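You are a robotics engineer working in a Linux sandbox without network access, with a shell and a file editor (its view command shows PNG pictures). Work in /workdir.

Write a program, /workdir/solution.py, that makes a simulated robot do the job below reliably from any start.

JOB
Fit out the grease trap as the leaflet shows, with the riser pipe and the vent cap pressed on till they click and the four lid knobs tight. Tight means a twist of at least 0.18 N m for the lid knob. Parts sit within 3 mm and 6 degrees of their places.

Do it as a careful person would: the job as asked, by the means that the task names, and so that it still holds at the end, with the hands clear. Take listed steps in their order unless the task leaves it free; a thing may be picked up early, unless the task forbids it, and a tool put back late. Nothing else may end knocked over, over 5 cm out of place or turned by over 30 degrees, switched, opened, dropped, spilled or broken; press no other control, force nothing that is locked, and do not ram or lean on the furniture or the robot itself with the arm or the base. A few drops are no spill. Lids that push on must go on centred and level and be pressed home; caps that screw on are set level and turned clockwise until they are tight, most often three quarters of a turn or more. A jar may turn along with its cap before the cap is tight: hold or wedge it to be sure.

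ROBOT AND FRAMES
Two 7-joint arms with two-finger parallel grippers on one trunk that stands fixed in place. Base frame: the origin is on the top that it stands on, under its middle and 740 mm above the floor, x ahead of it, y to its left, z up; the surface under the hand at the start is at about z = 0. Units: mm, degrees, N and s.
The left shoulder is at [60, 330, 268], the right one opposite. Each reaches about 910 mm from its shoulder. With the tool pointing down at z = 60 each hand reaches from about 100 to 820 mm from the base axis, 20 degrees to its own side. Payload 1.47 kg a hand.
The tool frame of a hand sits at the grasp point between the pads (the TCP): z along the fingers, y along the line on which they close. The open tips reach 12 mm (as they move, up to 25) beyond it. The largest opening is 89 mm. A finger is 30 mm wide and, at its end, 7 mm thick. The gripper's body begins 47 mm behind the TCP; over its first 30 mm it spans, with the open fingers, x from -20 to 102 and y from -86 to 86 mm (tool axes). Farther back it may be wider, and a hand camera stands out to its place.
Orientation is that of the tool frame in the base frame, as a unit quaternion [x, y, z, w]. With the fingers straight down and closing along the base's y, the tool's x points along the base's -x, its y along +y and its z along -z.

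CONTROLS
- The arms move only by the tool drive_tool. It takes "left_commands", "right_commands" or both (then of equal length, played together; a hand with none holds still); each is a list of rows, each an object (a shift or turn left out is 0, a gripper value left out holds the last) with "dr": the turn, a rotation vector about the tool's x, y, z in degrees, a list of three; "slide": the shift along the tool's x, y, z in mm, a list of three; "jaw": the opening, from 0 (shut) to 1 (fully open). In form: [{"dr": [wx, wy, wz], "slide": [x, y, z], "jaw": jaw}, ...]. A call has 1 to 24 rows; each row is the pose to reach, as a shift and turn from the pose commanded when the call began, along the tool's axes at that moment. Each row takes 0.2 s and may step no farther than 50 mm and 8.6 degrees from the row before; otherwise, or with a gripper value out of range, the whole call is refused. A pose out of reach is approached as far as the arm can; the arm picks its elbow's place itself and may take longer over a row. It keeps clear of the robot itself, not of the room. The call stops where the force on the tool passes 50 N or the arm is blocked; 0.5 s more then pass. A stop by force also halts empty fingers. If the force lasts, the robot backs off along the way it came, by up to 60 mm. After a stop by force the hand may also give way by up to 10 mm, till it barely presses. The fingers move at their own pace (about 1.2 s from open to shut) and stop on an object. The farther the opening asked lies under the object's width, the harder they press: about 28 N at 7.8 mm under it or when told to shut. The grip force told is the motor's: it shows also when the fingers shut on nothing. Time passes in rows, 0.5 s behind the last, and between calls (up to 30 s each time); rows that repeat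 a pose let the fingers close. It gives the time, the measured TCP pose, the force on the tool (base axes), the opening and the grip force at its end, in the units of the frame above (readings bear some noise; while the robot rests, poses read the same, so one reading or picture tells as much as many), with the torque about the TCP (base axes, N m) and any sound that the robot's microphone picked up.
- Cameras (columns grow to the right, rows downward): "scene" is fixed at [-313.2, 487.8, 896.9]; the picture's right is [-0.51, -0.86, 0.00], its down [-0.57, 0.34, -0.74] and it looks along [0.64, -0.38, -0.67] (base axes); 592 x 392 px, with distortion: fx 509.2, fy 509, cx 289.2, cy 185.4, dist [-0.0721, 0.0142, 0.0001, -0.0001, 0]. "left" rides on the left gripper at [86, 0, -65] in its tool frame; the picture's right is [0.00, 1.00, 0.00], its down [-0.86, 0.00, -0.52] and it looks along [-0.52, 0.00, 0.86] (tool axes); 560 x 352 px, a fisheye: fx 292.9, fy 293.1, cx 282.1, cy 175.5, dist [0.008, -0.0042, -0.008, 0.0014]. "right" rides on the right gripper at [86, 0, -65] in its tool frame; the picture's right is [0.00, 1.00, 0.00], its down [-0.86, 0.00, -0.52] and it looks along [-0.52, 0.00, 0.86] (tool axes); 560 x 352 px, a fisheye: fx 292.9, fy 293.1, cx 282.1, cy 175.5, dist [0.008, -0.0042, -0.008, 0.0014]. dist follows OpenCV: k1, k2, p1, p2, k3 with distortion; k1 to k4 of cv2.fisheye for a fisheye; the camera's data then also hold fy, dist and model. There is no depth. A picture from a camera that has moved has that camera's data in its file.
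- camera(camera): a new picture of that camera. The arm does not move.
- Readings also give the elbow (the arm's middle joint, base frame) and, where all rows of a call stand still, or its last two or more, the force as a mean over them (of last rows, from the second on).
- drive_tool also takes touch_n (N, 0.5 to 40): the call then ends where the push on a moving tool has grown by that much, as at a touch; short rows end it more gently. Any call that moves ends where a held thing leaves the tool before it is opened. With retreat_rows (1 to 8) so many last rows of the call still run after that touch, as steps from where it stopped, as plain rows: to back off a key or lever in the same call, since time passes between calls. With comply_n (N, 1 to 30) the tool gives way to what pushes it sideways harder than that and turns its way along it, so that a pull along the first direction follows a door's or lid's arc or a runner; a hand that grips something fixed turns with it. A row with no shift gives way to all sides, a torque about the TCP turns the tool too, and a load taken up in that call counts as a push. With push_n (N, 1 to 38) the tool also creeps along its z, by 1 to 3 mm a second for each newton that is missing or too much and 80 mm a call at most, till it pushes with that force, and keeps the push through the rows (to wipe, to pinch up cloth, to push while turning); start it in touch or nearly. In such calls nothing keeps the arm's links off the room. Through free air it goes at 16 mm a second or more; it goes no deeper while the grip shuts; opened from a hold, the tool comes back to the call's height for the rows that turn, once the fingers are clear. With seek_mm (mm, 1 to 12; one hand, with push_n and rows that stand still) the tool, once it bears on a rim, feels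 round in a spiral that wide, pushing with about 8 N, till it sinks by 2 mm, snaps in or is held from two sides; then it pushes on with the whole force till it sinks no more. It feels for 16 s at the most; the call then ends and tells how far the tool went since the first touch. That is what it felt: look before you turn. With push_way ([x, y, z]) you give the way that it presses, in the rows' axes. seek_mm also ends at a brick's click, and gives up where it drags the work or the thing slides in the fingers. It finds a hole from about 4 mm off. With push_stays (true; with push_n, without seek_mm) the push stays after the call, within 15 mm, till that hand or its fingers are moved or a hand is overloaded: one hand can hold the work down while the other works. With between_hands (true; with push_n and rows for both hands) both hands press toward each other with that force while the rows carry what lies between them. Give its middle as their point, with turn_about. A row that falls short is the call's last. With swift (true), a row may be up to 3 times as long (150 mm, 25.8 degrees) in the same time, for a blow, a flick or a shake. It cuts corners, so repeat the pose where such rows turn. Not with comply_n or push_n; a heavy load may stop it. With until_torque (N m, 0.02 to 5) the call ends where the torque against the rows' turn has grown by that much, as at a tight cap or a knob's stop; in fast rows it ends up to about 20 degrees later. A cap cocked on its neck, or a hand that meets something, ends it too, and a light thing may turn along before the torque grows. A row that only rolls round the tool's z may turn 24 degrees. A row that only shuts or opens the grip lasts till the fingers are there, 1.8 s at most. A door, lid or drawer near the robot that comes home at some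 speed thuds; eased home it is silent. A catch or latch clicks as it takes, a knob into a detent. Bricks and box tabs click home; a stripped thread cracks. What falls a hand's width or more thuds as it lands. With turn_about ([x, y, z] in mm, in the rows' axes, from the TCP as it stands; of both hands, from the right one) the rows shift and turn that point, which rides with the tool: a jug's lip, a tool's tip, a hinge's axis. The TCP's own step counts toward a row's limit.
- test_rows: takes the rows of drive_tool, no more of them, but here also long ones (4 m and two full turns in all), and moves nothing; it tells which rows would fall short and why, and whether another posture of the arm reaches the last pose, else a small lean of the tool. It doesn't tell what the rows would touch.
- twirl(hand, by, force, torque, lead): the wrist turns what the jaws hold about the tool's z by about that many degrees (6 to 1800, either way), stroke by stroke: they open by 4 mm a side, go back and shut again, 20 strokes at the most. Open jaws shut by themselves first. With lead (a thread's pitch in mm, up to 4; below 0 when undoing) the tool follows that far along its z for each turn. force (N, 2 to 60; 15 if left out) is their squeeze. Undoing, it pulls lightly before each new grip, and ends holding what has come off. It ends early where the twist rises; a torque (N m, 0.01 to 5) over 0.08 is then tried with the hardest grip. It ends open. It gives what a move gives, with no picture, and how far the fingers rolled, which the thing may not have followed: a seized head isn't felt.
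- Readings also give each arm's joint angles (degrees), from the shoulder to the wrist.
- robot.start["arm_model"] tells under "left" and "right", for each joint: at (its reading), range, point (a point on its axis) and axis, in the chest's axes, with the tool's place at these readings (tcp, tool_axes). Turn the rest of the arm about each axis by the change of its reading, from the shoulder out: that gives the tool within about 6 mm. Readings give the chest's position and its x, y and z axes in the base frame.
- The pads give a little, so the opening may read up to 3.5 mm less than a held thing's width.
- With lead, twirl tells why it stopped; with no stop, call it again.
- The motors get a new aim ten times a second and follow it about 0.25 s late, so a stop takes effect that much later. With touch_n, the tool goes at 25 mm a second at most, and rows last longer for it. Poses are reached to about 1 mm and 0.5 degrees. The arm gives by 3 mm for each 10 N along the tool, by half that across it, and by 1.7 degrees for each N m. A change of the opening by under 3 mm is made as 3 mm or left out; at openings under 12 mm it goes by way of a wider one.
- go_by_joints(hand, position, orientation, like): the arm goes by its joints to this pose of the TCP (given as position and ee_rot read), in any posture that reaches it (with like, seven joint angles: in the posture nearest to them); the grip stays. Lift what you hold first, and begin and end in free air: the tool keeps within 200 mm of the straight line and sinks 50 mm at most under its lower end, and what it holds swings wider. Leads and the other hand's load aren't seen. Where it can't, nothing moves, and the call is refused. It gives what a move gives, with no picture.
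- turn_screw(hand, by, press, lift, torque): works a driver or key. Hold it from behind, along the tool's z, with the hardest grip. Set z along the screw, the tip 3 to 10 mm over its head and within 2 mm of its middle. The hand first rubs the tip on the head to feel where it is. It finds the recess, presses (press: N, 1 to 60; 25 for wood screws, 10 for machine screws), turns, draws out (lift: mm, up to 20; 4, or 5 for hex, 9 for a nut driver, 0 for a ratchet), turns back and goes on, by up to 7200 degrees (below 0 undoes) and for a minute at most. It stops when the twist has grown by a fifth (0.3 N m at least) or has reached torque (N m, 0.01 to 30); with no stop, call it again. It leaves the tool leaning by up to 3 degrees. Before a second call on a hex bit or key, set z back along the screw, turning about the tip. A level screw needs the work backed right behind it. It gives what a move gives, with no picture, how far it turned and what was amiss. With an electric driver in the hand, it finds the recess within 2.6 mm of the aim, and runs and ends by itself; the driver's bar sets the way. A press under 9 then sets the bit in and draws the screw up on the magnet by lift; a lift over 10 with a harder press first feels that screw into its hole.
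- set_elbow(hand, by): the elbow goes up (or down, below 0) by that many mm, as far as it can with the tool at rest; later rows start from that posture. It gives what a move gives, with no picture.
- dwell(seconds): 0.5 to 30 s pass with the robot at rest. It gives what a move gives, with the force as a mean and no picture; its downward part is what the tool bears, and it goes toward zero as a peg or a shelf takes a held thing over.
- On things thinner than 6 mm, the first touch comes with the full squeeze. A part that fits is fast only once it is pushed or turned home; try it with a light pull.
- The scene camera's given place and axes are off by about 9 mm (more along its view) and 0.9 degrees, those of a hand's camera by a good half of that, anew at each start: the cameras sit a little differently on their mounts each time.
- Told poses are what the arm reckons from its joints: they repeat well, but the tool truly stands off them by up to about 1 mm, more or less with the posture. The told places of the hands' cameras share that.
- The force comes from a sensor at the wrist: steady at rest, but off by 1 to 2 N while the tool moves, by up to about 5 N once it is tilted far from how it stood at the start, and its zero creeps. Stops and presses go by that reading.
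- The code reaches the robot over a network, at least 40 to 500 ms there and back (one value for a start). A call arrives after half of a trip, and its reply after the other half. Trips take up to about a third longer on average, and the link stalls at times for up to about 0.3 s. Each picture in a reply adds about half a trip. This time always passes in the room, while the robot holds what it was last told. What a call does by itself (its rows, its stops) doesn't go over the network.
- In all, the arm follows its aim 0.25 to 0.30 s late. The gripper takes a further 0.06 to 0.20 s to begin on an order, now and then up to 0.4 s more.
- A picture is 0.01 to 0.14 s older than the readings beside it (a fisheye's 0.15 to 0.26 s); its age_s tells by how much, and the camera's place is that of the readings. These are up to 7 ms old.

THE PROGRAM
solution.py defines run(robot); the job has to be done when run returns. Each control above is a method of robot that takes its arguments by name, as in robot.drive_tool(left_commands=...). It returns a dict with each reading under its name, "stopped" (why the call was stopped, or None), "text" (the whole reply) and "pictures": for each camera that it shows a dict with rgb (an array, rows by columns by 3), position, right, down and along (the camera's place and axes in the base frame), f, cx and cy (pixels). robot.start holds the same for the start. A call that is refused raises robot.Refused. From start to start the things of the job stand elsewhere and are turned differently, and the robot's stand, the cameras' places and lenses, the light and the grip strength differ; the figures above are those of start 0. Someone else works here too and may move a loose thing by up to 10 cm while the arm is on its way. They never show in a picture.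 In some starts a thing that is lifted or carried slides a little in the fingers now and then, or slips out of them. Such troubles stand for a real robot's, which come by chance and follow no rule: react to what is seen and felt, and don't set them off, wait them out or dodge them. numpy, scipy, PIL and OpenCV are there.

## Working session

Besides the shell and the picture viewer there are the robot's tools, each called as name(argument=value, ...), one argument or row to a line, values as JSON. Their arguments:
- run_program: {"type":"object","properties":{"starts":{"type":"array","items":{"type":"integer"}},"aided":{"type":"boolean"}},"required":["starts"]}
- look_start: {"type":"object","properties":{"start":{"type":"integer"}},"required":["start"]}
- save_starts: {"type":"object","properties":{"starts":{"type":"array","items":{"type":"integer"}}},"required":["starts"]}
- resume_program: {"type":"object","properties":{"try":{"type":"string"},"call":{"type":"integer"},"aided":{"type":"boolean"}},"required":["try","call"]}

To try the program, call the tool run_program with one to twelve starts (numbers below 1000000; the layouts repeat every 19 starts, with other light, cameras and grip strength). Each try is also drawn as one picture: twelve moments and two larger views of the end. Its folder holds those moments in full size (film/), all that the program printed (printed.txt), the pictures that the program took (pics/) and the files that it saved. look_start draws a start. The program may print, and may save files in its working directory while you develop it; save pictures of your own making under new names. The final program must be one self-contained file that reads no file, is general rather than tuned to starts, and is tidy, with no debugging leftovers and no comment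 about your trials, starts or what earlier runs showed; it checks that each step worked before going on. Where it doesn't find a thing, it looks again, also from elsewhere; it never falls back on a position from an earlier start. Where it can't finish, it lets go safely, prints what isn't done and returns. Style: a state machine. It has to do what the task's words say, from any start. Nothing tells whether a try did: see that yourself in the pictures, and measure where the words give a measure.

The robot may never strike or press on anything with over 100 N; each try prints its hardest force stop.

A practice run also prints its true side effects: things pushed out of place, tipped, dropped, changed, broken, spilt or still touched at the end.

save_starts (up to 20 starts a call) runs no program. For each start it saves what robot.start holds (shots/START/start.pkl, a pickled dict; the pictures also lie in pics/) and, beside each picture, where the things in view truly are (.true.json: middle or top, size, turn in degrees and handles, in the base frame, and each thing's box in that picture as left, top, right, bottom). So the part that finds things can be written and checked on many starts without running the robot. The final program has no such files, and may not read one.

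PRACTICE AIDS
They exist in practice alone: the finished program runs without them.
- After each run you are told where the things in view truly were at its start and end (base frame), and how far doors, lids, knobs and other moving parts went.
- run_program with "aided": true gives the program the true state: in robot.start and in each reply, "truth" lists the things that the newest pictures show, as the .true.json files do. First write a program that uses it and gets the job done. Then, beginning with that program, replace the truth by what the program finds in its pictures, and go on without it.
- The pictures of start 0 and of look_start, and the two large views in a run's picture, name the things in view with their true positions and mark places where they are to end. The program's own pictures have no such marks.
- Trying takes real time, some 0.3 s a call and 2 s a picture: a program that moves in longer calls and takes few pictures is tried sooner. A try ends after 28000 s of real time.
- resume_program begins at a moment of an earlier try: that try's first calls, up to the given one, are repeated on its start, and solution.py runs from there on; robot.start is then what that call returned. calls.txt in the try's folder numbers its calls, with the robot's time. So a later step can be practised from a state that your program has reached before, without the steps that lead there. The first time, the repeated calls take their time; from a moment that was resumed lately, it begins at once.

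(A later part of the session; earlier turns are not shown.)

```bash
cd /workdir; cat src/d_view.py src/e_fit.py src/f_parts.py
```

```text
# ---------------------------------------------------------------------------
# Hand cameras and their pictures
# ---------------------------------------------------------------------------

WOOD = np.array([1.125, 1.0, 0.845])         # the table's colour under white light


class Camera:
    """A fisheye on a gripper; its mount and colour balance are refined by calibrate()."""

    def __init__(self, picture):
        self.focal = np.array([picture["f"], picture["fy"]])
        self.centre = np.array([picture["cx"], picture["cy"]])
        self.series = np.r_[np.asarray(picture["dist"])[::-1], 1.0]
        self.size = np.array(picture["rgb"].shape[1::-1])
        self.mount = NOMINAL_MOUNT
        self.gains = np.ones(3)

    def pixels(self, points):
        radius = np.hypot(points[..., 0], points[..., 1]) + 1e-9
        angle = np.arctan2(radius, points[..., 2])
        bent = angle * np.polyval(self.series, np.minimum(angle, 1.3) ** 2)
        return self.centre + self.focal * points[..., :2] * (bent / radius)[..., None]

    def rays(self, pixels):
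        xy = (pixels - self.centre) / self.focal
        angle = bent = np.linalg.norm(xy, axis=-1, keepdims=True) + 1e-9
        for _ in range(4):
            angle = bent / np.polyval(self.series, angle ** 2)
        return np.concatenate([xy * np.sin(angle) / bent, np.cos(angle)], axis=-1)

    def covers(self, pixels, border=3):
        inside = np.all((pixels > border) & (pixels < self.size - 1 - border), axis=-1)
        return inside & (np.linalg.norm((pixels - self.centre) / self.focal, axis=-1) < 1.02)


def sample(image, pixels):
    shape = pixels.shape[:-1]
    grid = pixels.reshape(-1, shape[-1], 2).astype(np.float32)
    values = cv2.remap(image, grid, None, cv2.INTER_LINEAR, borderMode=cv2.BORDER_REPLICATE)
    return values.reshape(shape + image.shape[2:])


class View:
    """One picture, with the tool pose and opening it was taken at."""

    def __init__(self, camera, rgb, tool, opening, load=()):
        self.camera, self.rgb, self.tool, self.opening = camera, rgb, tool, opening
        self.gripper = moved(fingers(opening) + PALM[:1] + list(load), tool)

    @property
    def eye(self):
        return self.tool @ self.camera.mount

    def project(self, points):
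        return self.camera.pixels(apply(inv(self.eye), points))

    def on_plane(self, pixels, z):
        eye = self.eye
        way = self.camera.rays(np.asarray(pixels, float)) @ eye[:3, :3].T
        return eye[:3, 3] + way * (z - eye[2, 3]) / way[..., 2:]

    def sees(self, points, solids=(), grow=1.5):
        """Which points are in the picture and hidden neither by the gripper nor by the solids."""
        seen = self.camera.covers(self.project(points))
        for solid in [*self.gripper, *solids]:
            seen[seen] = ~solid.hides(points[seen], self.eye[:3, 3], grow)
        return seen

    def clear_pixels(self, solids=(), z=0.0):
        """A mask of the pixels in which neither the gripper nor the solids hide the plane at height z."""
        grid = np.stack(np.meshgrid(*(np.arange(1, n, 3) for n in self.camera.size)), axis=-1).astype(float)
        eye = self.eye
        way = self.camera.rays(grid) @ eye[:3, :3].T
        far = eye[:3, 3] + way * (z - eye[2, 3]) / np.minimum(way[..., 2:], -0.1)
        clear = self.camera.covers(grid)
        for solid in [*self.gripper, *solids]:
            clear[clear] = ~solid.hides(far[clear], eye[:3, 3], 2.5)
        return cv2.resize(clear.astype(np.float32), tuple(self.camera.size))

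    @cached_property
    def tones(self):
        """The picture in logarithms of balanced colour."""
        smooth = cv2.GaussianBlur(self.rgb.astype(np.float32), (0, 0), 0.7)
        return np.log(smooth * self.camera.gains.astype(np.float32) + 12)

    def share(self, colour):
        """How far each pixel has the named colour, from 0 to 1."""
        level = self.tones[..., 1]
        red, yellow = self.tones[..., 0] - level, level - self.tones[..., 2]
        plain = ramp(red, -0.15, -0.08) * ramp(yellow, -0.25, -0.15)
        return {
            "red": lambda: ramp(red, 0.35, 0.6) * ramp(yellow, 0.35, 0.2),
            "orange": lambda: ramp(red, 0.4, 0.55) * ramp(yellow, 0.25, 0.4),
            "yellow": lambda: ramp(yellow, 0.45, 0.65) * ramp(red, 0.55, 0.4),
            "green": lambda: ramp(red, -0.08, -0.15) * ramp(yellow, -0.08, 0),
            "blue": lambda: ramp(yellow, -0.15, -0.3),
            "wood": lambda: ramp(red + yellow, 0.1, 0.17) * ramp(red, 0.4, 0.3) * ramp(yellow, 0.6, 0.45),
            "paper": lambda: ramp(red + yellow, 0.22, 0.14) * plain,
            "grey": lambda: ramp(red + yellow, 0.16, 0.08) * plain,
            "dark": lambda: ramp(cv2.blur(level, (41, 41)) - level, 0.15, 0.5),
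            "black": lambda: plain * ramp(yellow, 0.6, 0.4) * np.maximum(
                ramp(np.percentile(level[::4, ::4], 70) - level, 0.25, 0.8), 0.8 * ramp(red + yellow, 0.16, 0.08)),
        }[colour]().astype(np.float32)


def plane_grid(z, step, x=(-80, 720), y=(-960, 960)):
    X, Y = np.meshgrid(np.arange(*x, step), np.arange(*y, step), indexing="ij")
    return np.stack([X, Y, np.full(X.shape, z)], axis=-1).astype(float)


def search_edges(view, tones, edges, reach):
    """Looks across each predicted edge for the nearest strong one.

    Gives the pixels found, the normals, and a strength from 0 to 1."""
    pixels = view.project(edges[:, :3])
    along = unit(view.project(edges[:, :3] + 0.5 * edges[:, 3:]) - pixels)
    normal = along[:, ::-1] * (-1, 1)
    offsets = np.arange(-reach - 1.5, reach + 1.51, 0.5)
    across = pixels[:, None] + offsets[:, None] * normal[:, None]
    profile = sum(sample(tones, across + side * along[:, None]) for side in (-1.2, 0, 1.2)) / 3
    change = profile[:, 4:] - profile[:, :-4]
    grey = change.mean(axis=-1)
    slope = np.sqrt(grey ** 2 + 1.5 * ((change - grey[..., None]) ** 2).sum(axis=-1))
    peak = (slope[:, 1:-1] >= slope[:, :-2]) & (slope[:, 1:-1] > slope[:, 2:])
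    strength = slope[:, 1:-1] ** 2 / (slope[:, 1:-1] ** 2 + 0.12 ** 2)
    best = np.argmax(peak * strength * np.exp(-(offsets[3:-3] / reach) ** 2), axis=1)
    rows = np.arange(len(edges))
    a, b, c = (slope[rows, best + k] for k in range(3))
    offset = offsets[3:-3][best] + 0.25 * np.clip((a - c) / np.minimum(a - 2 * b + c, -1e-6), -1, 1)
    return pixels + offset[:, None] * normal, normal, (peak * strength)[rows, best]


# ---------------------------------------------------------------------------
# Calibration of a hand camera against the table's grain and its own fingers
# ---------------------------------------------------------------------------

def balance_colours(camera, views):
    """Wood is the most common warm colour around the robot; it serves as the colour reference."""
    grid = plane_grid(0, 12, (0, 640), (-450, 450)).reshape(-1, 3)
    colours = np.vstack([sample(v.rgb, v.project(grid[v.sees(grid)])[None])[0] for v in views]).astype(float)
    colours = colours[(colours.max(axis=1) < 250) & (colours.min(axis=1) > 50)]
    warmth = colours[:, 0] / colours[:, 2]
    low, high = np.percentile(warmth, (60, 88))
    wood = colours[(warmth >= low) & (warmth <= high)]
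    camera.gains = WOOD / np.median(wood / wood[:, 1:2], axis=0)


def is_wood(tones):
    red, blue = tones[..., 0] - tones[..., 1], tones[..., 1] - tones[..., 2]
    return (red > -0.03) & (red < 0.27) & (blue > -0.02) & (blue < 0.47)


def match_grain(views, reach, step=1.5, half=10):
    """Spots on the table that two views both show, as rows (view, view, pixel, pixel)."""
    grid = plane_grid(0, step)
    maps = []
    for view in views:
        pixels = view.project(grid)
        tones = sample(view.tones, pixels)
        steep = unit(view.eye[:3, 3] - grid)[..., 2] > 0.55
        usable = (sample(view.clear_pixels(), pixels) > 0.99) & steep & is_wood(cv2.blur(tones, (5, 5)))
        usable = cv2.erode(usable.astype(np.uint8), np.ones((2 * half + 1,) * 2))
        edge = half + reach + 1
        usable[:edge] = usable[-edge:] = usable[:, :edge] = usable[:, -edge:] = 0
        grain = tones[..., 1] + tones[..., 2]
        maps.append((cv2.GaussianBlur(grain, (0, 0), 0.8) - cv2.GaussianBlur(grain, (0, 0), 4), usable))
    matches = []
    for i, j in itertools.combinations(range(len(views)), 2):
        spots = cv2.goodFeaturesToTrack(maps[i][0], 50, 0.02, 14, mask=maps[i][1] & maps[j][1], blockSize=7)
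        for col, row in [] if spots is None else spots[:, 0].astype(int):
            patch, field_ = (maps[k][0][row - n:row + n + 1, col - n:col + n + 1] for k, n in ((i, half), (j, half + reach)))
            score = cv2.matchTemplate(field_, patch, cv2.TM_CCOEFF_NORMED)
            r, c = np.unravel_index(score.argmax(), score.shape)
            if score[r, c] < 0.75 or min(r, c) == 0 or max(r, c) == 2 * reach:
                continue
            n = score[r - 1:r + 2, c - 1:c + 2].astype(float)
            mixed = (n[2, 2] + n[0, 0] - n[0, 2] - n[2, 0]) / 4
            curve = np.array([[n[2, 1] + n[0, 1] - 2 * n[1, 1], mixed], [mixed, n[1, 2] + n[1, 0] - 2 * n[1, 1]]])
            if np.linalg.eigvalsh(curve)[1] < -0.02:
                move = np.array([r, c]) - reach - np.linalg.solve(curve, [n[2, 1] - n[0, 1], n[1, 2] - n[1, 0]]) / 2
                spot = grid[row, col]
                matches.append([i, j, *views[i].project(spot), *views[j].project(spot + [*move * step, 0])])
    return np.array(matches).reshape(-1, 6)


def finger_outline(opening):
    """The straight outlines of the open fingers as the camera sees them."""
    edges = []
    for s in (-1, 1):
        pad = s * opening / 2 + 0.6
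        edges += [line((16, pad + 3 * s, 9.05), (16, pad + 6 * s, 9.05), 0.4),
                  line((10, pad, 10.3), (-10, pad, 10.3), 1.5),
                  line((-14.25, pad, 6), (-14.25, pad, -10), 1.5),
                  line((16, pad + 6.4 * s, 8), (16, pad + 6.4 * s, 0), 1.0)]
    return np.vstack(edges)


def calibrate(camera, views):
    """Refines the camera's mount; gives the median mismatch on the table in mm."""
    balance_colours(camera, views)
    tools = np.array([view.tool for view in views])
    blend = View(camera, np.percentile([view.rgb for view in views], 75, axis=0), np.eye(4), views[0].opening)
    edges = finger_outline(np.mean([view.opening for view in views]))
    six = np.zeros(6)
    for reach, finger_reach in ((13, 0), (4, 7), (0, 3)):
        if reach:
            matches = match_grain(views, reach)
            pairs = [(matches[:, k].astype(int), camera.rays(matches[:, 2 + 2 * k:4 + 2 * k])) for k in (0, 1)]
        found, normal, strength = search_edges(blend, blend.tones, edges, max(finger_reach, 1))

        def misfit(six):
            mount = NOMINAL_MOUNT @ twist(six)
            spots = []
            for index, rays in pairs:
                eyes = (tools @ mount)[index]
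                way = (eyes[:, :3, :3] @ rays[..., None])[..., 0]
                spots.append(eyes[:, :2, 3] - way[:, :2] * eyes[:, 2:3, 3] / way[:, 2:])
            off = np.sum((camera.pixels(apply(inv(mount), edges[:, :3])) - found) * normal, axis=1)
            return np.r_[(spots[0] - spots[1]).ravel(), off * strength * bool(finger_reach), six / [60, 60, 60, 6, 6, 6]]

        weights = np.r_[np.full(2 * len(matches), min(1, 100 / max(len(matches), 1))), np.ones(len(edges) + 6)]
        fit = least_squares(misfit, six, f_scale=0.7,
                            loss=lambda z: weights * np.array([np.log1p(z), 1 / (1 + z), -1 / (1 + z) ** 2]))
        six = fit.x
        camera.mount = NOMINAL_MOUNT @ twist(six)
    return np.median(np.abs(fit.fun[:2 * len(matches)])) if len(matches) > 40 else np.inf


# ---------------------------------------------------------------------------
# Fitting a model's edges to pictures
# ---------------------------------------------------------------------------

@dataclass
class Model:
    """A thing in its own frame: origin in the middle of its foot, z up."""
    name: str
    solids: list
    edges: np.ndarray
    barrels: list = field(default_factory=list)     # cylinders whose flanks count as edges
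    marks: list = field(default_factory=list)       # pairs of points and a colour that tell its ends apart
    painted: int = None                             # how many of the solids bear its colour, if not all

    @cached_property
    def skin(self):
        return skin(self.solids, 12)

    @cached_property
    def middle(self):
        return (self.skin.min(axis=0) + self.skin.max(axis=0)) / 2

    @cached_property
    def radius(self):
        return np.linalg.norm(self.skin - self.middle, axis=1).max()

    @cached_property
    def paint(self):
        """Points just under its coloured surface."""
        points = skin(self.solids[:self.painted], 6 if self.painted else 12)
        return points + 0.15 * ((points.min(axis=0) + points.max(axis=0)) / 2 - points)

    def edges_toward(self, eye):
        """The edges that the model itself doesn't hide from eye, all in its own frame."""
        edges = np.vstack([self.edges] + [flanks(barrel, eye) for barrel in self.barrels])
        for solid in self.solids:
            edges = edges[~solid.hides(edges[:, :3], eye, -0.45)]
        return edges

    def outline(self, T, view, others=()):
        """The edges that view shows of the model at T, in the model's frame."""
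        edges = self.edges_toward(apply(inv(T), view.eye[:3, 3]))
        return edges[view.sees(apply(T, edges[:, :3]), others)]


def placed(T, edges):
    return np.hstack([apply(T, edges[:, :3]), edges[:, 3:] @ T[:3, :3].T])


# How far a fit may move a pose: shifts in mm, then turns in degrees.
SLIDE = np.array([20, 20, 0, 0, 0, 0])
SLIGHTLY = np.array([1, 1, 0, 0, 0, 1])
PLANAR = np.array([20, 20, 0, 0, 0, 20])
FREE = np.array([20, 20, 10, 5, 5, 20])
TUMBLING = np.array([20, 20, 20, 15, 15, 20])


def fit_pose(model, T, views, freedom, reaches=(6, 4, 2.5, 2), others=(), axes=np.eye(3)):
    """Moves the model from T onto the edges in the views.

    Gives the pose and its support, the share of its visible edges that the pictures bear out."""
    free = np.asarray(freedom) > 0
    stiffness = np.diag(1 / np.asarray(freedom, float)[free] ** 2)
    tones = [view.tones for view in views]
    total, support = np.zeros(6), 0.0
    for reach in reaches:
        centre = apply(T, model.middle)
        rows, misses, strengths = [], [], []
        for view, tone in zip(views, tones):
            edges = placed(T, model.outline(T, view, others))
            if len(edges) < 8:
                continue
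            found, normal, strength = search_edges(view, tone, edges, reach)
            pixels = view.project(edges[:, :3])
            slope = np.stack([np.sum((view.project(edges[:, :3] + step) - pixels) * normal, axis=1)
                              for step in np.eye(3)], axis=1)
            rows.append(np.hstack([slope @ axes, np.radians(np.cross(edges[:, :3] - centre, slope)) @ axes]))
            misses.append(np.sum((found - pixels) * normal, axis=1))
            strengths.append(strength)
        if not rows:
            return T, 0.0
        J, miss, strength = np.vstack(rows)[:, free], np.concatenate(misses), np.concatenate(strengths)
        step = np.zeros(free.sum())
        for scale in np.geomspace(reach, reach / 3, 5):
            weight = strength / (1 + ((miss - J @ step) / scale) ** 2) ** 2
            step = np.linalg.solve((J.T * weight) @ J + stiffness, (J.T * weight) @ miss - stiffness @ total[free])
        support = float(np.mean(strength * np.exp(-((miss - J @ step) / 1.2) ** 2)))
        six = np.zeros(6)
        six[free] = step
        total += six
        frame = pose(centre, axes)
        T = frame @ twist(six) @ inv(frame) @ T
    return T, support


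# ---------------------------------------------------------------------------
# The parts of the grease trap
# ---------------------------------------------------------------------------

FLOOR, RIM = 11.3, 118.0                    # heights in the tank, whose x runs from inlet to outlet
STUDS = [(100, 85), (-100, -85), (100, -85), (-100, 85)]
STUD_TOP = 134.0
STUB_X, STUB_TOP = 90.0, 68.5
SLOT_X = {"inlet baffle": -45.0, "outlet baffle": 50.0}
BASKET_X = -86.0
LID_THICKNESS = 3.0
VENT_X, VENT_TOP = 90.0, 17.5
RAILS = [box((x - 7, x + 7), (s * 66, s * 72), (FLOOR, 110)) for x in SLOT_X.values() for s in (-1, 1)]


def frame_of(outer, inner, z):
    """Four boxes that make a rectangular frame."""
    return ([box(outer[0], (s * inner[1], s * outer[1]), z) for s in (-1, 1)]
            + [box((s * inner[0], s * outer[0]), outer[1], z) for s in (-1, 1)])


def tank_model():
    studs = [cylinder(2.7, (RIM, STUD_TOP), x, y) for x, y in STUDS]
    solids = (frame_of((135, 96), (122, 72), (RIM - 3, RIM)) + frame_of((125, 75), (122, 72), (0, RIM)) + studs
              + [box(124, 74, (0, FLOOR)), cylinder(14, (50, STUB_TOP), STUB_X), cylinder(18, (FLOOR, 54), STUB_X),
                 rod((-155, 0, 85), (-124, 0, 85), 20), rod((124, 0, 36), (155, 0, 36), 20)])
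    edges = [rectangle(135, 95.8, RIM), rectangle(121.9, 71.9, RIM), ring(11.7, STUB_TOP, STUB_X)]
    bands = [(apply(shift(x, 0, z) @ turn(y=90), ring(21, 0)[:, :3]), colour)
             for x, z, colour in ((-146, 85, "red"), (146, 36, "blue"))]
    return Model("tank", solids, np.vstack(edges), studs, bands)


def lid_model():
    bar = box(44, 5.5, (29.5, 39))
    solids = [box(135, 96, (0, LID_THICKNESS)), bar, cylinder(11, (0, VENT_TOP - 1), VENT_X)]
    solids += [cylinder(4, (0, 30), x) for x in (-38, 38)]
    edges = [rectangle(134.7, 95.8, LID_THICKNESS), wireframe(bar), ring(8.1, VENT_TOP, VENT_X, count=24)]
    edges += [ring(3.5, LID_THICKNESS, x, y, 12) for x, y in STUDS]
    return Model("lid", solids, np.vstack(edges), marks=[(ring(3.5, VENT_TOP, VENT_X, count=12)[:, :3], "dark")])


def closed_tank_model():
    tank, lid = tank_model(), lid_model()
    on_rim = shift(z=RIM)
    edges = placed(on_rim, lid.edges[:-12 * len(STUDS)])
    tips = [ring(2.7, STUD_TOP, x, y, 10) for x, y in STUDS]
    return Model("closed tank", tank.solids + moved(lid.solids, on_rim), np.vstack([edges, *tips]), tank.barrels, tank.marks)


def baffle_model(name, height):
    grip, plate = box(5.7, 27.2, (height - 16, height)), box(1.5, 70.7, (0, height - 16))
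    corners = [line((-0.8, y, z), (0.8, y, z), 0.2) for y in (-70.7, 70.7) for z in (0, height - 16)]
    ends = [line((-4, y, z), (4, y, z), 1) for y in (-27.2, 27.2) for z in (height - 16, height)]
    return Model(name, [grip, plate], np.vstack([wireframe(grip, 2.5), wireframe(plate, 5), *corners, *ends]), painted=1)


def basket_model():
    bar = box(5.8, 62.7, (89, 101))
    solids = frame_of((33, 63), (30, 60), (0, 70)) + [box(33, 63, (0, 3)), bar]
    solids += [box(5.8, (s * 60, s * 63), (70, 95)) for s in (-1, 1)]
    edges = [wireframe(box(33, 63, (0, 70)), 4), rectangle(29.8, 59.8, 70), rectangle(5.7, 62.5, 101, 3)]
    return Model("basket", solids, np.vstack(edges))


def riser_model():
    barrels = [cylinder(18.7, (16, 52)), cylinder(19.7, (0, 16))]
    edges = [ring(18.7, 52), ring(15, 52), ring(19.7, 0), ring(15.5, 0)]
    return Model("riser", barrels, np.vstack(edges), barrels)


def knob_model():
    barrels = [cylinder(14.3, (8.5, 20)), cylinder(7.2, (0, 8.5))]
    edges = [ring(14.3, 20), ring(14.3, 8.5), ring(7.2, 0, count=16), ring(5.3, 20, count=24)]
    return Model("knob", barrels, np.vstack(edges), barrels)


def cap_model():
    barrel = cylinder(14.9, (0, 16))
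    return Model("cap", [barrel, cylinder(7, (16, 18.5))], np.vstack([ring(14.9, 16), ring(14.9, 0), ring(11.5, 0)]), [barrel])


def leaflet_model():
    """The leaflet's stand; its origin is the middle of the front foot, and it leans back along x."""
    lean = turn(y=28)
    solids = [box((0, 3), 210, (0, 300)).moved(lean), box((20, 193), 210, (0, 35)), box((70, 193), 210, (0, 130)),
              box((110, 170), 210, (0, 205))]
    edges = [line((0, -210, 0.5), (0, 210, 0.5), 6)] + [line((0, y, 0), (0, y, 300), 6) for y in (-210, 210)]
    return Model("leaflet", solids, placed(lean, np.vstack(edges)))


MODELS = {model.name: model for model in (
    tank_model(), closed_tank_model(), lid_model(), baffle_model("inlet baffle", 102),
    baffle_model("outlet baffle", 98), basket_model(), riser_model(), knob_model(), cap_model(), leaflet_model())}


ROUND = 24
SLIGHT = (0, -15, 15, -30, 30)
STEEP = (-45, -60, -75, -90, 45, 60, 75, 90)
ACROSS = (-75, -90, -105, -120, 75, 90, 105, 120)


@dataclass(eq=False)
class Grip:
    """A way to hold a part: the tool's pose in the part's frame."""
    tool: np.ndarray
    width: float
    lean: float
    cost: float
    room: float = FULL_OPENING      # how far the fingers can open there without meeting the part


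def grips(height, bite, width, leans, yaws=(0,), corner=0.0, aside=(0,), cost=0.0):
    """Grips about the point at that height on the part's axis, with the finger tips bite mm beyond it.

    A leaning hand holds up to corner mm nearer to its fingers' lower edge, to keep that off the ground."""
    found = []
    for lean, yaw, x in itertools.product(leans, yaws, aside):
        offset = shift(x=x - corner * np.sin(np.radians(lean)), z=bite - tip_depth(width))
        found.append(Grip(tool_pose((0, 0, height), yaw, lean) @ offset, width, lean, cost + abs(lean) / 10 + abs(x) / 4))
    return found


def bar_grips(height, width, yaws):
    """Grips on a handle: a deep one holds best, a shallow one needs less room."""
    return grips(height, 20, width, SLIGHT[:1], yaws) + grips(height, 8, width, SLIGHT, yaws, cost=1.5)


def baffle_grips(height):
    """Grips on the handle's faces and, for a baffle that has fallen over, on its ends or its edges."""
    found = bar_grips(height, 12, (90,)) + grips(height, 5, 54, SLIGHT, cost=14) + side_grips(height, 16, -1.2, (0, -24, 24))
    for leans, bite, corner, cost in (((-45, -52), 2.2, -16.5, 4), ((-60,), 3, -15, 4), ((45,), 2.2, -17.5, 8), ((60,), 3, -15, 8),
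                                      ((-90, 90), 3.5, 9.5, 0), ((-120, 120), 3, 15, 0), ((-135, 135), 2.2, 17.5, 0)):
        found += grips(height, bite, 54, leans, corner=corner, cost=cost)
    return found


def side_grips(height, width, bite, aside=(0,), room=FULL_OPENING, roll=0.0):
    """Grips that close along the axis of a part that lies, about the point at that height on it."""
    return [Grip(shift(z=height) @ turn(z=roll) @ turn(y=90) @ turn(z=yaw) @ shift(x=x, z=bite - tip_depth(width)),
                 width, 90, 10 + abs(x) / 5, room) for yaw, x in itertools.product((90, -90), aside)]


@dataclass
class Part:
    """How a part is held and where it goes."""
    seats: list                     # its poses in the tank's frame
    entry: float                    # how high above its seat it first meets the trap
    slack: float                    # how high above its seat it may come to rest before it is fastened
    symmetry: int                   # how many turns about its z count as the same
    grips: list
    rests: list                     # groups of attitudes in which it can be set down, the most useful first
    leans: tuple = (-90, 90)        # the range of the grips that may take it to its seat
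    releases: tuple = (0,)          # how high above its seat it may be let go, to slide home in its guides


STANDING = [np.eye(4)]
UPRIGHT = turned(np.eye(4), 4, 180)

PARTS = {
    "riser": Part([shift(STUB_X, 0, 54)], STUB_TOP - 54, 12.5, ROUND,
                  grips(40, 20, 37, SLIGHT[:1]) + grips(40, 10, 37, SLIGHT, cost=1.5) + grips(35, 7, 37, STEEP)
                  + grips(42, 5, 37, ACROSS, cost=2) + grips(14, 5, 39, ACROSS, cost=2) + grips(10, 8, 39, (180,))
                  + grips(54, 5, 37, ACROSS + (-60, 60), cost=5) + grips(-2, 5, 39, ACROSS + (-135, 135), cost=5)
                  + side_grips(26, 52, 8, (0, -10, 10)), [STANDING, turned(on_side(52, 19.7), 4)], (-15, 15)),
    "inlet baffle": Part([shift(SLOT_X["inlet baffle"], 0, FLOOR)], RIM - FLOOR, 2.5, 2, baffle_grips(94),
                         [turned(on_side(102, 4, 87.2), 8)], (-60, 30), (0, 15, 30)),
    "outlet baffle": Part([shift(SLOT_X["outlet baffle"], 0, FLOOR)], RIM - FLOOR, 2.5, 2, baffle_grips(90),
                          [turned(on_side(98, 4, 87.1), 8)], (-60, 30), (0, 15, 30)),
    "basket": Part([shift(BASKET_X, 0, FLOOR)], RIM - FLOOR, 2.5, 2, bar_grips(97, 12, (90,)) + side_grips(96.5, 12, 6, room=19),
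                   [UPRIGHT, turned(on_side(101, 33), 8)], (-30, 30)),
    "lid": Part([shift(z=RIM)], STUD_TOP - RIM, 2.5, 1, bar_grips(34, 11, (0, 180)), [UPRIGHT]),
    "knob": Part([shift(x, y, RIM + LID_THICKNESS) for x, y in STUDS], STUD_TOP - RIM - LID_THICKNESS, 7.0, ROUND,
                 grips(14, 9, 27, SLIGHT[:1]) + grips(14, 5, 27, SLIGHT[1:] + STEEP, corner=5)
                 + grips(14, 4, 27, SLIGHT[:3], aside=(-7, 7))
                 + grips(14, 3, 27, (30, 38, -52, -60, 60) + ACROSS, cost=2) + grips(14, 3, 27, (180,))
                 + grips(14, 2.2, 27, (128,), corner=-16) + side_grips(10, 20, 5, (0, -8, 8))
                 + side_grips(10, 20, 2, (-1, 1), roll=4.5),
                 [STANDING, turned(on_side(20, 14.3), 4), turned(on_side(20, 22), 4)]),
    "cap": Part([shift(VENT_X, 0, RIM + 6)], VENT_TOP - 6, 5.0, ROUND,
                grips(10, 6, 30, SLIGHT[:1]) + grips(10, 4, 30, SLIGHT[1:] + STEEP, corner=5) + grips(9, 3, 30, ACROSS + (180,), cost=2)
                + grips(6.5, 4, 30, (128,), corner=-8) + side_grips(9.25, 18.5, 5, (0, -8, 8)),
                [STANDING, turned(on_side(18.5, 14.9), 4), turned(on_side(18.5, 19), 4)]),
}
```

```bash
cd /workdir; cat src/g_find.py src/h_scene.py src/i_hand.py
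```

```text
# ---------------------------------------------------------------------------
# Finding things
# ---------------------------------------------------------------------------

CELL = 3.0
VIVID = ("red", "yellow", "blue")


@dataclass
class Sign:
    """How a thing in one attitude shows from above: a patch of colour at some height."""
    colour: str
    height: float
    half: tuple                     # half the patch's length and width, or its radius
    attitudes: list                 # the thing's poses that give this patch, seen from its middle on the ground


def round_attitudes(length, radius, count=8):
    return [np.eye(4), on_side(length, length / 2, 180)] + turned(on_side(length, radius), count)


def roughly(*attitudes):
    return [turn(z=yaw) @ T for T in attitudes for yaw in (0, -4, 4, -8, 8)]


SIGNS = {
    "tank": [Sign("grey", RIM, (135, 96), [np.eye(4)])],
    "closed tank": [Sign("grey", RIM + LID_THICKNESS, (135, 96), [np.eye(4)])],
    "lid": [Sign("grey", 17, (135, 96), [shift(z=10), np.eye(4)])],
    "leaflet": [Sign("paper", 0, (45, 210), turned(shift(x=-45), 2))],
    "inlet baffle": [Sign("red", 98, (7, 27), roughly(np.eye(4))),
                     Sign("red", 9, (9, 27), roughly(*turned(on_side(2 * 94, 6.1, 87.2), 2)))],
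    "outlet baffle": [Sign("blue", 94, (7, 27), roughly(np.eye(4))),
                      Sign("blue", 9, (9, 27), roughly(*turned(on_side(2 * 90, 6.1, 87.1), 2)))],
    "basket": [Sign("yellow", 60, (34, 64), roughly(np.eye(4), *turned(on_side(70, 33), 2)))],
    "riser": [Sign("grey", 20, (27, 20), turned(on_side(52, 19.3), 2)),
              Sign("grey", 45, (21,), [np.eye(4), on_side(52, 26, 180)])],
    "knob": [Sign("black", 14, (15,), round_attitudes(20, 13.5))],
    "cap": [Sign("blue", 12, (16,), round_attitudes(19, 15))],
}


def overhead(views, masks, colours, z):
    """The mean share of the colours on the plane at height z, and how well each cell was seen."""
    grid = plane_grid(z, CELL)
    total, weight = np.zeros((2,) + grid.shape[:2], np.float32)
    for view, mask in zip(views, masks):
        eye = view.eye[:3, 3]
        near = np.hypot(grid[..., 0] - eye[0], grid[..., 1] - eye[1]) < 2.3 * (eye[2] - z)
        if not near.any():
            continue
        window = tuple(slice(k.min(), k.max() + 1) for k in np.nonzero(near))
        pixels = view.project(grid[window])
        seen = ramp(sample(mask, pixels), 0.8, 1) * ramp(unit(eye - grid[window])[..., 2], 0.4, 0.8)
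        seen *= view.camera.covers(pixels)
        total[window] += seen * sample(sum(view.share(colour) for colour in colours), pixels)
        weight[window] += seen
    return total / (weight + 1e-3), np.minimum(weight, 1)


def best_run(values):
    """The slice with the largest sum."""
    sums = np.r_[0, np.cumsum(values)]
    end = np.argmax(sums - np.minimum.accumulate(sums))
    return slice(np.argmin(sums[:end + 1]), end)


def patch_kernels(half, yaw, border):
    """The inside of a patch and a border around it, on the overhead grid."""
    n = int((np.linalg.norm(half) + 1.5 * border + 3) / CELL)
    cells = np.stack(np.mgrid[-n:n + 1, -n:n + 1, 0:1], axis=-1)[:, :, 0] * CELL
    shape = cylinder(half[0], (-999, 999)) if len(half) == 1 else box(*half, 999).moved(turn(z=yaw))
    distance = shape.distance(cells)
    inside = ramp(distance, 1, -2) * (distance > -2 * border)
    around = ramp(distance, 0, 3) * (distance < border + 2)
    return [(kernel / kernel.sum()).astype(np.float32) for kernel in (inside, around)]


def spot(sign, views, masks, ground, region, count):
    """The likeliest places of a sign, as pairs of a score and the pose of the patch's middle on the ground."""
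    share, seen = overhead(views, masks, [sign.colour], ground + sign.height)
    small = max(sign.half) < 40
    yaws = [0] if len(sign.half) == 1 else np.arange(0, 180, 10 if small else 4)
    scores = []
    for yaw in yaws:
        inside, around = ([cv2.filter2D(image, -1, kernel, borderType=cv2.BORDER_CONSTANT) for image in (share * seen, seen)]
                          for kernel in patch_kernels(sign.half, yaw, 8 if small else 14))
        scores.append(inside[0] / np.maximum(inside[1], 0.6) - (around[0] + 0.02) / (around[1] + 0.04))
    best, which = np.max(scores, axis=0) * region, np.argmax(scores, axis=0)
    grid, places = plane_grid(ground, CELL), []
    while len(places) < count and best.max() > 0.25:
        cell = np.unravel_index(best.argmax(), best.shape)
        places.append((float(best[cell]), flat(*grid[cell], yaws[which[cell]])))
        best[np.linalg.norm(grid - grid[cell], axis=-1) < 1.7 * max(sign.half)] = 0
    return places


def view_worth(model, T, view, others):
    """Grows with how many of the model's edges the view shows, and how large."""
    pixels = view.project(apply(T, model.outline(T, view, others)[:, :3])).astype(np.float32)
    return len(pixels) * np.sqrt(cv2.contourArea(cv2.convexHull(pixels))) if len(pixels) > 2 else 0.0


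def best_views(model, T, views, others, count):
    worth = [view_worth(model, T, view, others) for view in views]
    return [views[k] for k in np.argsort(worth)[::-1][:count] if worth[k] > 0.25 * max(worth)]


def match(model, guesses, views, others, freedom):
    """Fits each guess; gives the pairs of pose and support, the best first."""
    def ranked(poses, reaches):
        fits = [fit_pose(model, T, views, freedom, reaches, others) for T in poses]
        if model.name in ("knob", "cap"):
            fits = [(T, support * (0.6 if end_evidence(model, T, views, others) < 0 else 1)) for T, support in fits]
        return sorted(fits, key=lambda fit: -fit[1])

    return ranked([T for T, _ in ranked(guesses, (7, 4))[:4]], (3, 2, 2))


END_FOR_END = shift(z=52) @ turn(y=180)
HALF_TURN = turn(z=180)


def mark_evidence(model, T, views, others):
    """Positive where the model's marks show as at T, negative where they show as with it turned half round."""
    evidence = 0.0
    for view, (marks, colour), (sign, P) in itertools.product(views, model.marks, ((1, T), (-1, T @ HALF_TURN))):
        points = apply(P, marks)
        points = points[view.sees(points, others) & view.sees(points, moved(model.solids, P), -1.0)]
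        if len(points) > 3:
            evidence += 2 * sign * float(sample(view.share(colour), view.project(points)[None]).mean())
    return evidence


def end_evidence(model, T, views, others):
    """Positive where a knob shows its brass insert at the top of T, or a cap its hollow at the foot; negative if reversed."""
    barrel, evidence = model.barrels[0].moved(T), 0.0
    for view in views:
        facing = 90 - angle_between(view.eye[:3, 3] - barrel.frame[:3, 3], T[:3, 2])
        rings = [ring(radius, np.sign(facing) * barrel.half[2])[:, :3] for radius in (3, 4.5, 6, 9.5, 13.2)]
        points = apply(barrel.frame, rings)
        if abs(facing) > 25 and view.sees(points.reshape(-1, 3), others).mean() > 0.9:
            tones = sample(view.tones, view.project(points))
            brass = np.ptp(np.percentile(tones[:4] @ (1, 1, -2), (30, 92))) - 0.27
            smooth = 0.25 - np.mean(tones[4] - tones[3])
            evidence += np.sign(facing) * np.clip(10 * (brass if model.name == "knob" else smooth), -1, 2)
    return evidence


def socket_evidence(T, views, others):
    """Positive where the riser's wide socket lies at the foot of T, negative where it lies at the top.

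    The socket shows by its width and by the thin line of its step."""
    widths, lines = [], []
    for view in views:
        eye = apply(inv(T), view.eye[:3, 3])
        if not 27 < angle_between(eye - (0, 0, 26), UP) < 153:
            continue
        swell = []
        for zone in ((2, 14), (38, 50)):
            edges = flanks(cylinder(19.2, zone), eye, 1.0)
            points, outward = apply(T, edges[:, :3]), unit(edges[:, :3] * (1, 1, 0)) @ T[:3, :3].T
            found, normal, strength = search_edges(view, view.tones, placed(T, edges), 4)
            pixels = view.project(points)
            offset = np.sum((found - pixels) * normal, axis=1) / np.sum((view.project(points + outward) - pixels) * normal, axis=1)
            offset[~view.sees(points, others) | (strength < 0.15)] = np.nan
            swell.append([np.nanmedian(side) if np.isfinite(side).sum() > 4 else np.nan for side in offset.reshape(2, -1)])
        widths.append(np.clip(np.sum(np.subtract(*swell)) / 2, -1, 1))
        contrast = []
        for z in (16, 36):
            arc = ring(19.2, z, count=90)[:, :3]
            arc = arc[(np.sum(unit(arc * (1, 1, 0)) * unit(eye - arc), axis=1) > 0.25) & view.sees(apply(T, arc), others)]
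            if len(arc) < 10:
                break
            strips = apply(T, arc[:, None] + np.arange(-4, 4.1, 0.25)[:, None] * UP)
            profile = sample(view.tones, view.project(strips)).mean(axis=(0, 2))
            contrast.append(np.abs(2 * profile[6:-6] - profile[:-12] - profile[12:]).max())
        if len(contrast) == 2:
            lines.append(np.clip((contrast[0] - contrast[1]) / 0.08, -1, 1))
    return float(np.nansum(widths) + np.sum(lines))


# ---------------------------------------------------------------------------
# Finding a thing that has fallen and may lie any way
# ---------------------------------------------------------------------------

def sweep(model, attitudes, shifts, views, others, count=10):
    """The poses, out of all the attitudes at all the shifts, along whose outlines the views show most edges."""
    scores = np.zeros((len(attitudes), len(shifts)))
    for view in views:
        down, right = np.gradient(view.tones.mean(axis=-1))
        grain = np.dstack([down ** 2 - right ** 2, -2 * right * down]) / (right ** 2 + down ** 2 + 0.04 ** 2)[..., None]
        grain = cv2.GaussianBlur(grain, (0, 0), 1.2) * view.clear_pixels(others, apply(attitudes[0], model.middle)[2])[..., None]
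        for score, T in zip(scores, attitudes):
            edges = placed(T, model.edges_toward(apply(inv(T), view.eye[:3, 3])))[::2]
            pixels = view.project(edges[:, :3] + shifts[:, None])
            u, v = unit(view.project(edges[:, :3] + edges[:, 3:] + shifts[:, None]) - pixels).transpose(2, 0, 1)
            score += np.sum(sample(grain, pixels) * np.dstack([u * u - v * v, 2 * u * v]), axis=2).mean(axis=1)
    poses = []
    for _ in range(count):
        attitude, place = np.unravel_index(scores.argmax(), scores.shape)
        poses.append(pose(shifts[place]) @ attitudes[attitude])
        scores[:, np.linalg.norm(shifts - shifts[place], axis=1) < 9] = -np.inf
    return poses


def colour_clouds(colour, views, others, region, count):
    """Clouds of points over the region that have the colour in the views that see them, the largest first."""
    grid = plane_grid(0, CELL)[::2, ::2] + np.arange(3, 200, 2 * CELL)[:, None, None, None] * UP
    inside = np.broadcast_to(region[::2, ::2], grid.shape[:3]).copy()
    points, shares = grid[inside], []
    for view in views:
        pixels = view.project(points)
        column, row = np.clip(pixels, 0, view.camera.size - 1).round().astype(int).T
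        shares.append(view.camera.covers(pixels) & (cv2.blur(view.share(colour), (3, 3))[row, column] > 0.4))
    kept = np.sum(shares, axis=0) > 1
    seen = np.array([view.sees(points[kept], others) for view in views])
    votes = (np.array(shares)[:, kept] & seen).sum(axis=0)
    apart = np.min([solid.distance(points[kept]) for solid in others], axis=0) > 2
    kept[kept] = apart & (votes > 1) & (votes > 0.75 * seen.sum(axis=0))
    inside[inside] = kept
    labels, _ = ndimage.label(inside, np.ones((3, 3, 3)))
    sizes = np.bincount(labels[inside], minlength=1)
    return [grid[labels == label] for label in np.argsort(-sizes)[:count] if sizes[label] > 5]


WAYS = ring(1, 0, count=16)[:, :2]


def extent(view, colour, cloud):
    """How far the patch of colour that shows the cloud reaches in each of the ways, or None without such a patch."""
    labels, _ = ndimage.label(cv2.blur(view.share(colour), (3, 3)) > 0.4)
    column, row = view.project(cloud[view.sees(cloud)]).round().astype(int).T
    hits = np.bincount(labels[row, column], minlength=1)
    hits[0] = 0
    pixels = np.argwhere((hits > 0.1 * len(cloud))[np.minimum(labels, len(hits) - 1)] & (labels < len(hits)))
    return (pixels[:, ::-1] @ WAYS.T).max(axis=0) if len(pixels) else None


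def fill_patches(model, T, patches, others):
    """Moves the model from T until its painted part fills the patches, pairs of a view and an extent.

    Gives the pose and the mean miss in pixels."""
    points = np.vstack([solid.skin(8 if solid.round else 200) for solid in model.solids[:model.painted]])
    for _ in range(8):
        frame = pose(apply(T, points).mean(axis=0))
        trials = np.array([apply(frame @ twist(six) @ inv(frame) @ T, points) for six in np.vstack([np.zeros(6), np.eye(6)])])
        misses = []
        for view, reach in patches:
            spread = view.project(trials) @ WAYS.T
            miss = spread.max(axis=1) - reach
            misses.append(miss * ((miss[0] < 0) | view.sees(trials[0], others)[spread[0].argmax(axis=0)]))
        misses = np.hstack(misses)
        J = (misses[1:] - misses[0]).T
        weighted = J.T / np.hypot(1, misses[0] / 3)
        T = frame @ twist(-np.linalg.solve(weighted @ J + 0.3 * np.eye(6), weighted @ misses[0])) @ inv(frame) @ T
    return T, np.abs(misses[0]).mean()


def tumbled_poses(model, cloud, views, others):
    """Poses in which the model would fill a cloud of its colour."""
    colour, centre = SIGNS[model.name][0].colour, cloud.mean(axis=0)
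    patches = [patch for patch in ((view, extent(view, colour, cloud)) for view in views) if patch[1] is not None]
    if len(patches) < 2:
        return []
    if model.barrels:
        attitudes = [pose(rotation=T[:3, :3]) for sign in SIGNS[model.name] for T in sign.attitudes]
    else:
        length = np.linalg.svd(cloud - centre, full_matrices=False)[2][0]
        along = pose(rotation=Rotation.align_vectors([length], [(0, 1, 0)])[0].as_matrix())
        attitudes = [along @ turn(y=roll) for roll in range(0, 360, 10)]
    middle = (model.paint.min(axis=0) + model.paint.max(axis=0)) / 2
    fits = [fill_patches(model, pose(centre) @ T @ pose(-middle), patches, others) for T in attitudes]
    fits = [fit for fit in fits if apply(fit[0], model.skin)[:, 2].min() > -15]
    return [T for T, miss in fits if miss < min(6, 1.5 * min(fit[1] for fit in fits) + 0.5)]


# ---------------------------------------------------------------------------
# What is known of the table
# ---------------------------------------------------------------------------

BOARD_TOP = 8.0
STAND = ([cylinder(radius, z, 60, y) for y in (-330, 330) for radius, z in ((50, (0, 330)), (64, (0, 12)))]
         + [cylinder(48, (0, 85)), box((-100, 75), 30, (80, 110)), cylinder(17, (0, 900), -42)])
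STOCK = {"tank": 1, "lid": 1, "leaflet": 1, "inlet baffle": 1, "outlet baffle": 1, "basket": 1, "riser": 1, "knob": 4, "cap": 1}


@dataclass(eq=False)
class Thing:
    model: Model
    pose: np.ndarray = None         # None while its place isn't known
    seat: np.ndarray = None         # its pose in the tank's frame, once it is in its place
    done: bool = False
    certainty: float = 0.0          # the evidence that it lies that way round and not the other
    lost: bool = False              # it has fallen, and its pose only tells where to look first

    @property
    def name(self):
        return self.model.name

    @property
    def part(self):
        return PARTS[self.name]

    @property
    def colour(self):
        return SIGNS[self.name][0].colour

    @property
    def centre(self):
        return apply(self.pose, self.model.middle)

    @property
    def solids(self):
        return moved(self.model.solids, self.pose)


def patches(mask, least_area, top):
    """Boxes of the given height over the larger patches of an overhead mask."""
    labels, count = ndimage.label(ndimage.binary_opening(mask, iterations=2))
    grid, found = plane_grid(0, CELL), []
    for label in range(1, count + 1):
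        cells = grid[labels == label][:, :2]
        if len(cells) * CELL ** 2 > least_area:
            (x, y), (length, width), yaw = cv2.minAreaRect(cells.astype(np.float32))
            found.append(box(length / 2 + CELL / 2, width / 2 + CELL / 2, (0, top)).moved(flat(x, y, 0, yaw)))
    return found


class Scene:
    def __init__(self):
        self.things = [Thing(MODELS[name]) for name, count in STOCK.items() for _ in range(count)]
        self.tank = self.things[0]
        self.boards, self.racks = [], []
        self.clutter = [box((-60, 720), 960, (0, 135)), box((470, 720), 960, (0, 275))]     # until the table is surveyed
        self.table = self.bare = np.zeros(plane_grid(0, CELL).shape[:2], bool)

    def named(self, name):
        return [thing for thing in self.things if thing.name == name]

    def solids(self, without=()):
        known = [thing for thing in self.things if thing.pose is not None and thing not in without]
        return STAND + self.racks + [solid for thing in known for solid in thing.solids]

    def obstacles(self, without=()):
        return self.solids(without) + self.clutter + ([] if self.tank.pose is None else moved(RAILS, self.tank.pose))

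    def inland(self, points):
        """How far the points lie from the table's edge."""
        cells = plane_grid(0, CELL)[self.table][:, :2]
        return np.minimum(points[..., :2] - cells.min(axis=0), cells.max(axis=0) - points[..., :2]).min(axis=-1)

    def ground(self, point):
        on_board = any(board.distance(np.r_[point[:2], 1]) < 0 for board in self.boards)
        return BOARD_TOP if on_board else 0.0

    def close_tank(self):
        """From here on the tank, its lid and what is under the lid count as one thing."""
        self.tank.model = MODELS["closed tank"]
        self.things = [thing for thing in self.things if thing.seat is None]

    def put(self, thing, T):
        """Notes a thing's pose; what sits in the tank goes with the tank."""
        thing.pose = T
        for other in self.things if thing is self.tank else ():
            if other.seat is not None:
                other.pose = T @ other.seat

    def neighbours(self, thing):
        """The loose parts around a thing, the nearest first."""
        apart = {other: clearance(apply(other.pose, other.model.skin), thing.solids, 140) for other in self.things
                 if other is not thing and other.name in PARTS and other.pose is not None and other.seat is None}
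        return sorted((other for other in apart if apart[other] < 140), key=apart.get)

    def free_seats(self, thing):
        taken = [other.seat[:2, 3] for other in self.named(thing.name) if other.seat is not None and other is not thing]
        return [seat for seat in thing.part.seats if all(np.linalg.norm(seat[:2, 3] - xy) > 20 for xy in taken)]

    def map_table(self, views):
        """Finds the table's extent, its bare wood, the green boards and any cloth on it."""
        masks = [view.clear_pixels(STAND) for view in views]
        grid = plane_grid(0, CELL)
        share, seen = overhead(views, masks, ["wood", "green", "orange"], 0)
        evidence = (share - 0.45) * seen
        across = best_run(evidence[(grid[:, 0, 0] > -30) & (grid[:, 0, 0] < 220)].sum(axis=0))
        self.table = np.zeros(share.shape, bool)
        self.table[best_run(evidence[:, across].sum(axis=1)), across] = True
        shares = {colour: cv2.blur(overhead(views, masks, [colour], z)[0], (3, 3)) * self.table
                  for colour, z in (("wood", 0), ("green", BOARD_TOP), ("orange", 30))}
        self.bare = shares["wood"] > 0.35
        self.boards = patches(shares["green"] > 0.4, 3000, BOARD_TOP)
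        self.clutter = patches(shares["orange"] > 0.4, 2500, 90)

    def free_spots(self, thing, count=30):
        """Places on bare wood with room around the thing; the roomy, near ones far from the table's edge come first."""
        grid = plane_grid(0, CELL)[::4, ::4]
        room = (ndimage.distance_transform_edt(self.bare) * CELL)[::4, ::4] + 30
        for solid in self.obstacles([thing]) + self.boards:
            room = np.minimum(room, np.min([solid.distance(grid + z * UP) for z in (4, 60, 115)], axis=0))
        size = thing.model.radius
        inland = self.inland(grid)
        worth = np.minimum(room - size, 90) + 0.3 * np.minimum(inland, 280) - 0.08 * np.linalg.norm(grid - thing.centre, axis=-1)
        worth[(room < size + 10) | (inland < max(110, size + 30)) | (grid[..., 0] < 130)] = -np.inf
        spots = []
        while len(spots) < count and np.isfinite(worth.max()):
            spots.append(grid[np.unravel_index(worth.argmax(), worth.shape)])
            worth[np.linalg.norm(grid - spots[-1], axis=-1) < 70] = -np.inf
        return spots


# ---------------------------------------------------------------------------
# Driving one hand
# ---------------------------------------------------------------------------

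OUT_OF_REACH = "the pose is out of reach"


class Setback(Exception):
    """A step went wrong in a way that a fresh look and a new plan may mend."""


class NoWay(Setback):
    """A hand can't get to a pose."""


class TankMoved(Setback):
    """The tank has to be found anew."""


class Bump(TankMoved):
    """A hand has run into something, which may have moved."""


class Hand:
    def __init__(self, robot, name):
        self.robot, self.name = robot, name
        self.arm = Arm(robot.start, name)
        self.camera = Camera(robot.start["pictures"][name])
        self.parked = False
        self.load = None            # the thing in the fingers
        self.load_pose = None       # its pose in the tool's frame
        self.clicks = 0             # how many clicks its calls have heard
        self.trail = []             # the postures through which it came, the latest first
        self.read(robot.start)
        self.aim = self.tool        # the pose last commanded, from which rows count
        self.arrival = self.tool    # the pose in free air from which it went down

    def read(self, reply):
        def reading(key):
            return np.array(reply[f"{self.name}_{key}"], float)

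        self.tool = pose(reading("position"), Rotation.from_quat(reading("ee_rot")).as_matrix())
        self.joints, self.opening = reading("joint angles"), float(reading("opening"))
        self.force, self.moment = reading("ft_force"), reading("moment")
        self.stopped = reply.get("stopped") or ""
        self.clicks += any(sound in str(reply.get("heard")) for sound in ("snap", "click"))

    @property
    def load_solids(self):
        return moved(self.load.model.solids, self.load_pose) if self.load else []

    def skin(self, step):
        return hand_skin(self.opening, step, (self.load.model, self.load_pose) if self.load else None)

    def drive(self, rows, **options):
        self.read(self.robot.drive_tool(**{f"{self.name}_commands": rows}, **options))
        if self.stopped or "push_n" in options:
            self.aim = self.tool
        else:
            self.aim = self.aim @ twist([*rows[-1].get("slide", (0, 0, 0)), *rows[-1].get("dr", (0, 0, 0))])

    def move(self, goal, step=35.0, **options):
        """Goes straight to goal; tells whether it got there."""
        for _ in range(2):
            start = self.aim
            slide, dr = (inv(start) @ goal)[:3, 3], rotvec(inv(start) @ goal)
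            count = int(np.clip(np.ceil(max(np.linalg.norm(slide) / step, np.linalg.norm(dr) / 6)), 1, 24))
            self.drive([{"slide": list(slide * k / count), "dr": list(dr * k / count)} for k in range(1, count + 1)], **options)
            if self.stopped:
                share = np.clip((inv(start) @ self.tool)[:3, 3] @ slide / (slide @ slide + 1e-9), 0, 1)
                on_line = start @ twist(share * np.r_[slide, dr])
                self.aim = on_line if self.is_at(on_line) else self.tool
                return False
            if self.is_at(goal):
                return True
            self.aim = self.tool
        self.stopped = OUT_OF_REACH
        return False

    def is_at(self, T):
        return np.linalg.norm(self.tool[:3, 3] - T[:3, 3]) < 2.5

    def push_down(self, force, rows=5, way=(0, 0, 0), **options):
        """Presses downward for so many rows, and meanwhile goes along way."""
        slides = np.linspace(np.zeros(3), np.dot(way, self.aim[:3, :3]), rows + 1)[1:]
        self.drive([{"slide": list(slide)} for slide in slides], push_n=force, push_way=list(-self.aim[2, :3]), **options)

    def swing(self, goal, posture):
        reply = self.robot.go_by_joints(hand=self.name, position=list(goal[:3, 3]), like=list(posture),
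                                        orientation=list(Rotation.from_matrix(goal[:3, :3]).as_quat()))
        self.trail = [self.joints, *self.trail[:3]]
        self.read(reply)
        self.aim = self.arrival = self.tool if self.stopped else goal

    def rise(self):
        """Goes straight up to the height at which it arrived; where the arm can't, it draws back along the fingers."""
        for _ in range(3):
            height = self.arrival[2, 3] - self.aim[2, 3]
            if height < 3 or self.move(raised(self.aim, height)):
                return
            if self.stopped != OUT_OF_REACH:
                raise Setback(f"the {self.name} hand was stopped on its way up: {self.stopped}")
            if self.arrival[2, 3] - self.aim[2, 3] < 30:
                break
            self.move(self.aim @ shift(z=-20), 10, touch_n=6)
        self.arrival = self.tool

    def twirl(self, **options):
        """Tells whether the turning ended at the twist asked for."""
        self.read(self.robot.twirl(hand=self.name, **options))
        self.aim = self.tool
        return "torque" in self.stopped

    def open_to(self, opening):
        if abs(opening - self.opening) > 1.5 or opening == 0:
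            self.drive([{"jaw": float(np.clip(opening / FULL_OPENING, 0, 1))}])

    def rest(self):
        self.read(self.robot.dwell(seconds=0.5))

    def look(self):
        self.rest()
        rgb = self.robot.camera(camera=self.name)["pictures"][self.name]["rgb"]
        return View(self.camera, rgb, self.tool, self.opening, self.load_solids)
```

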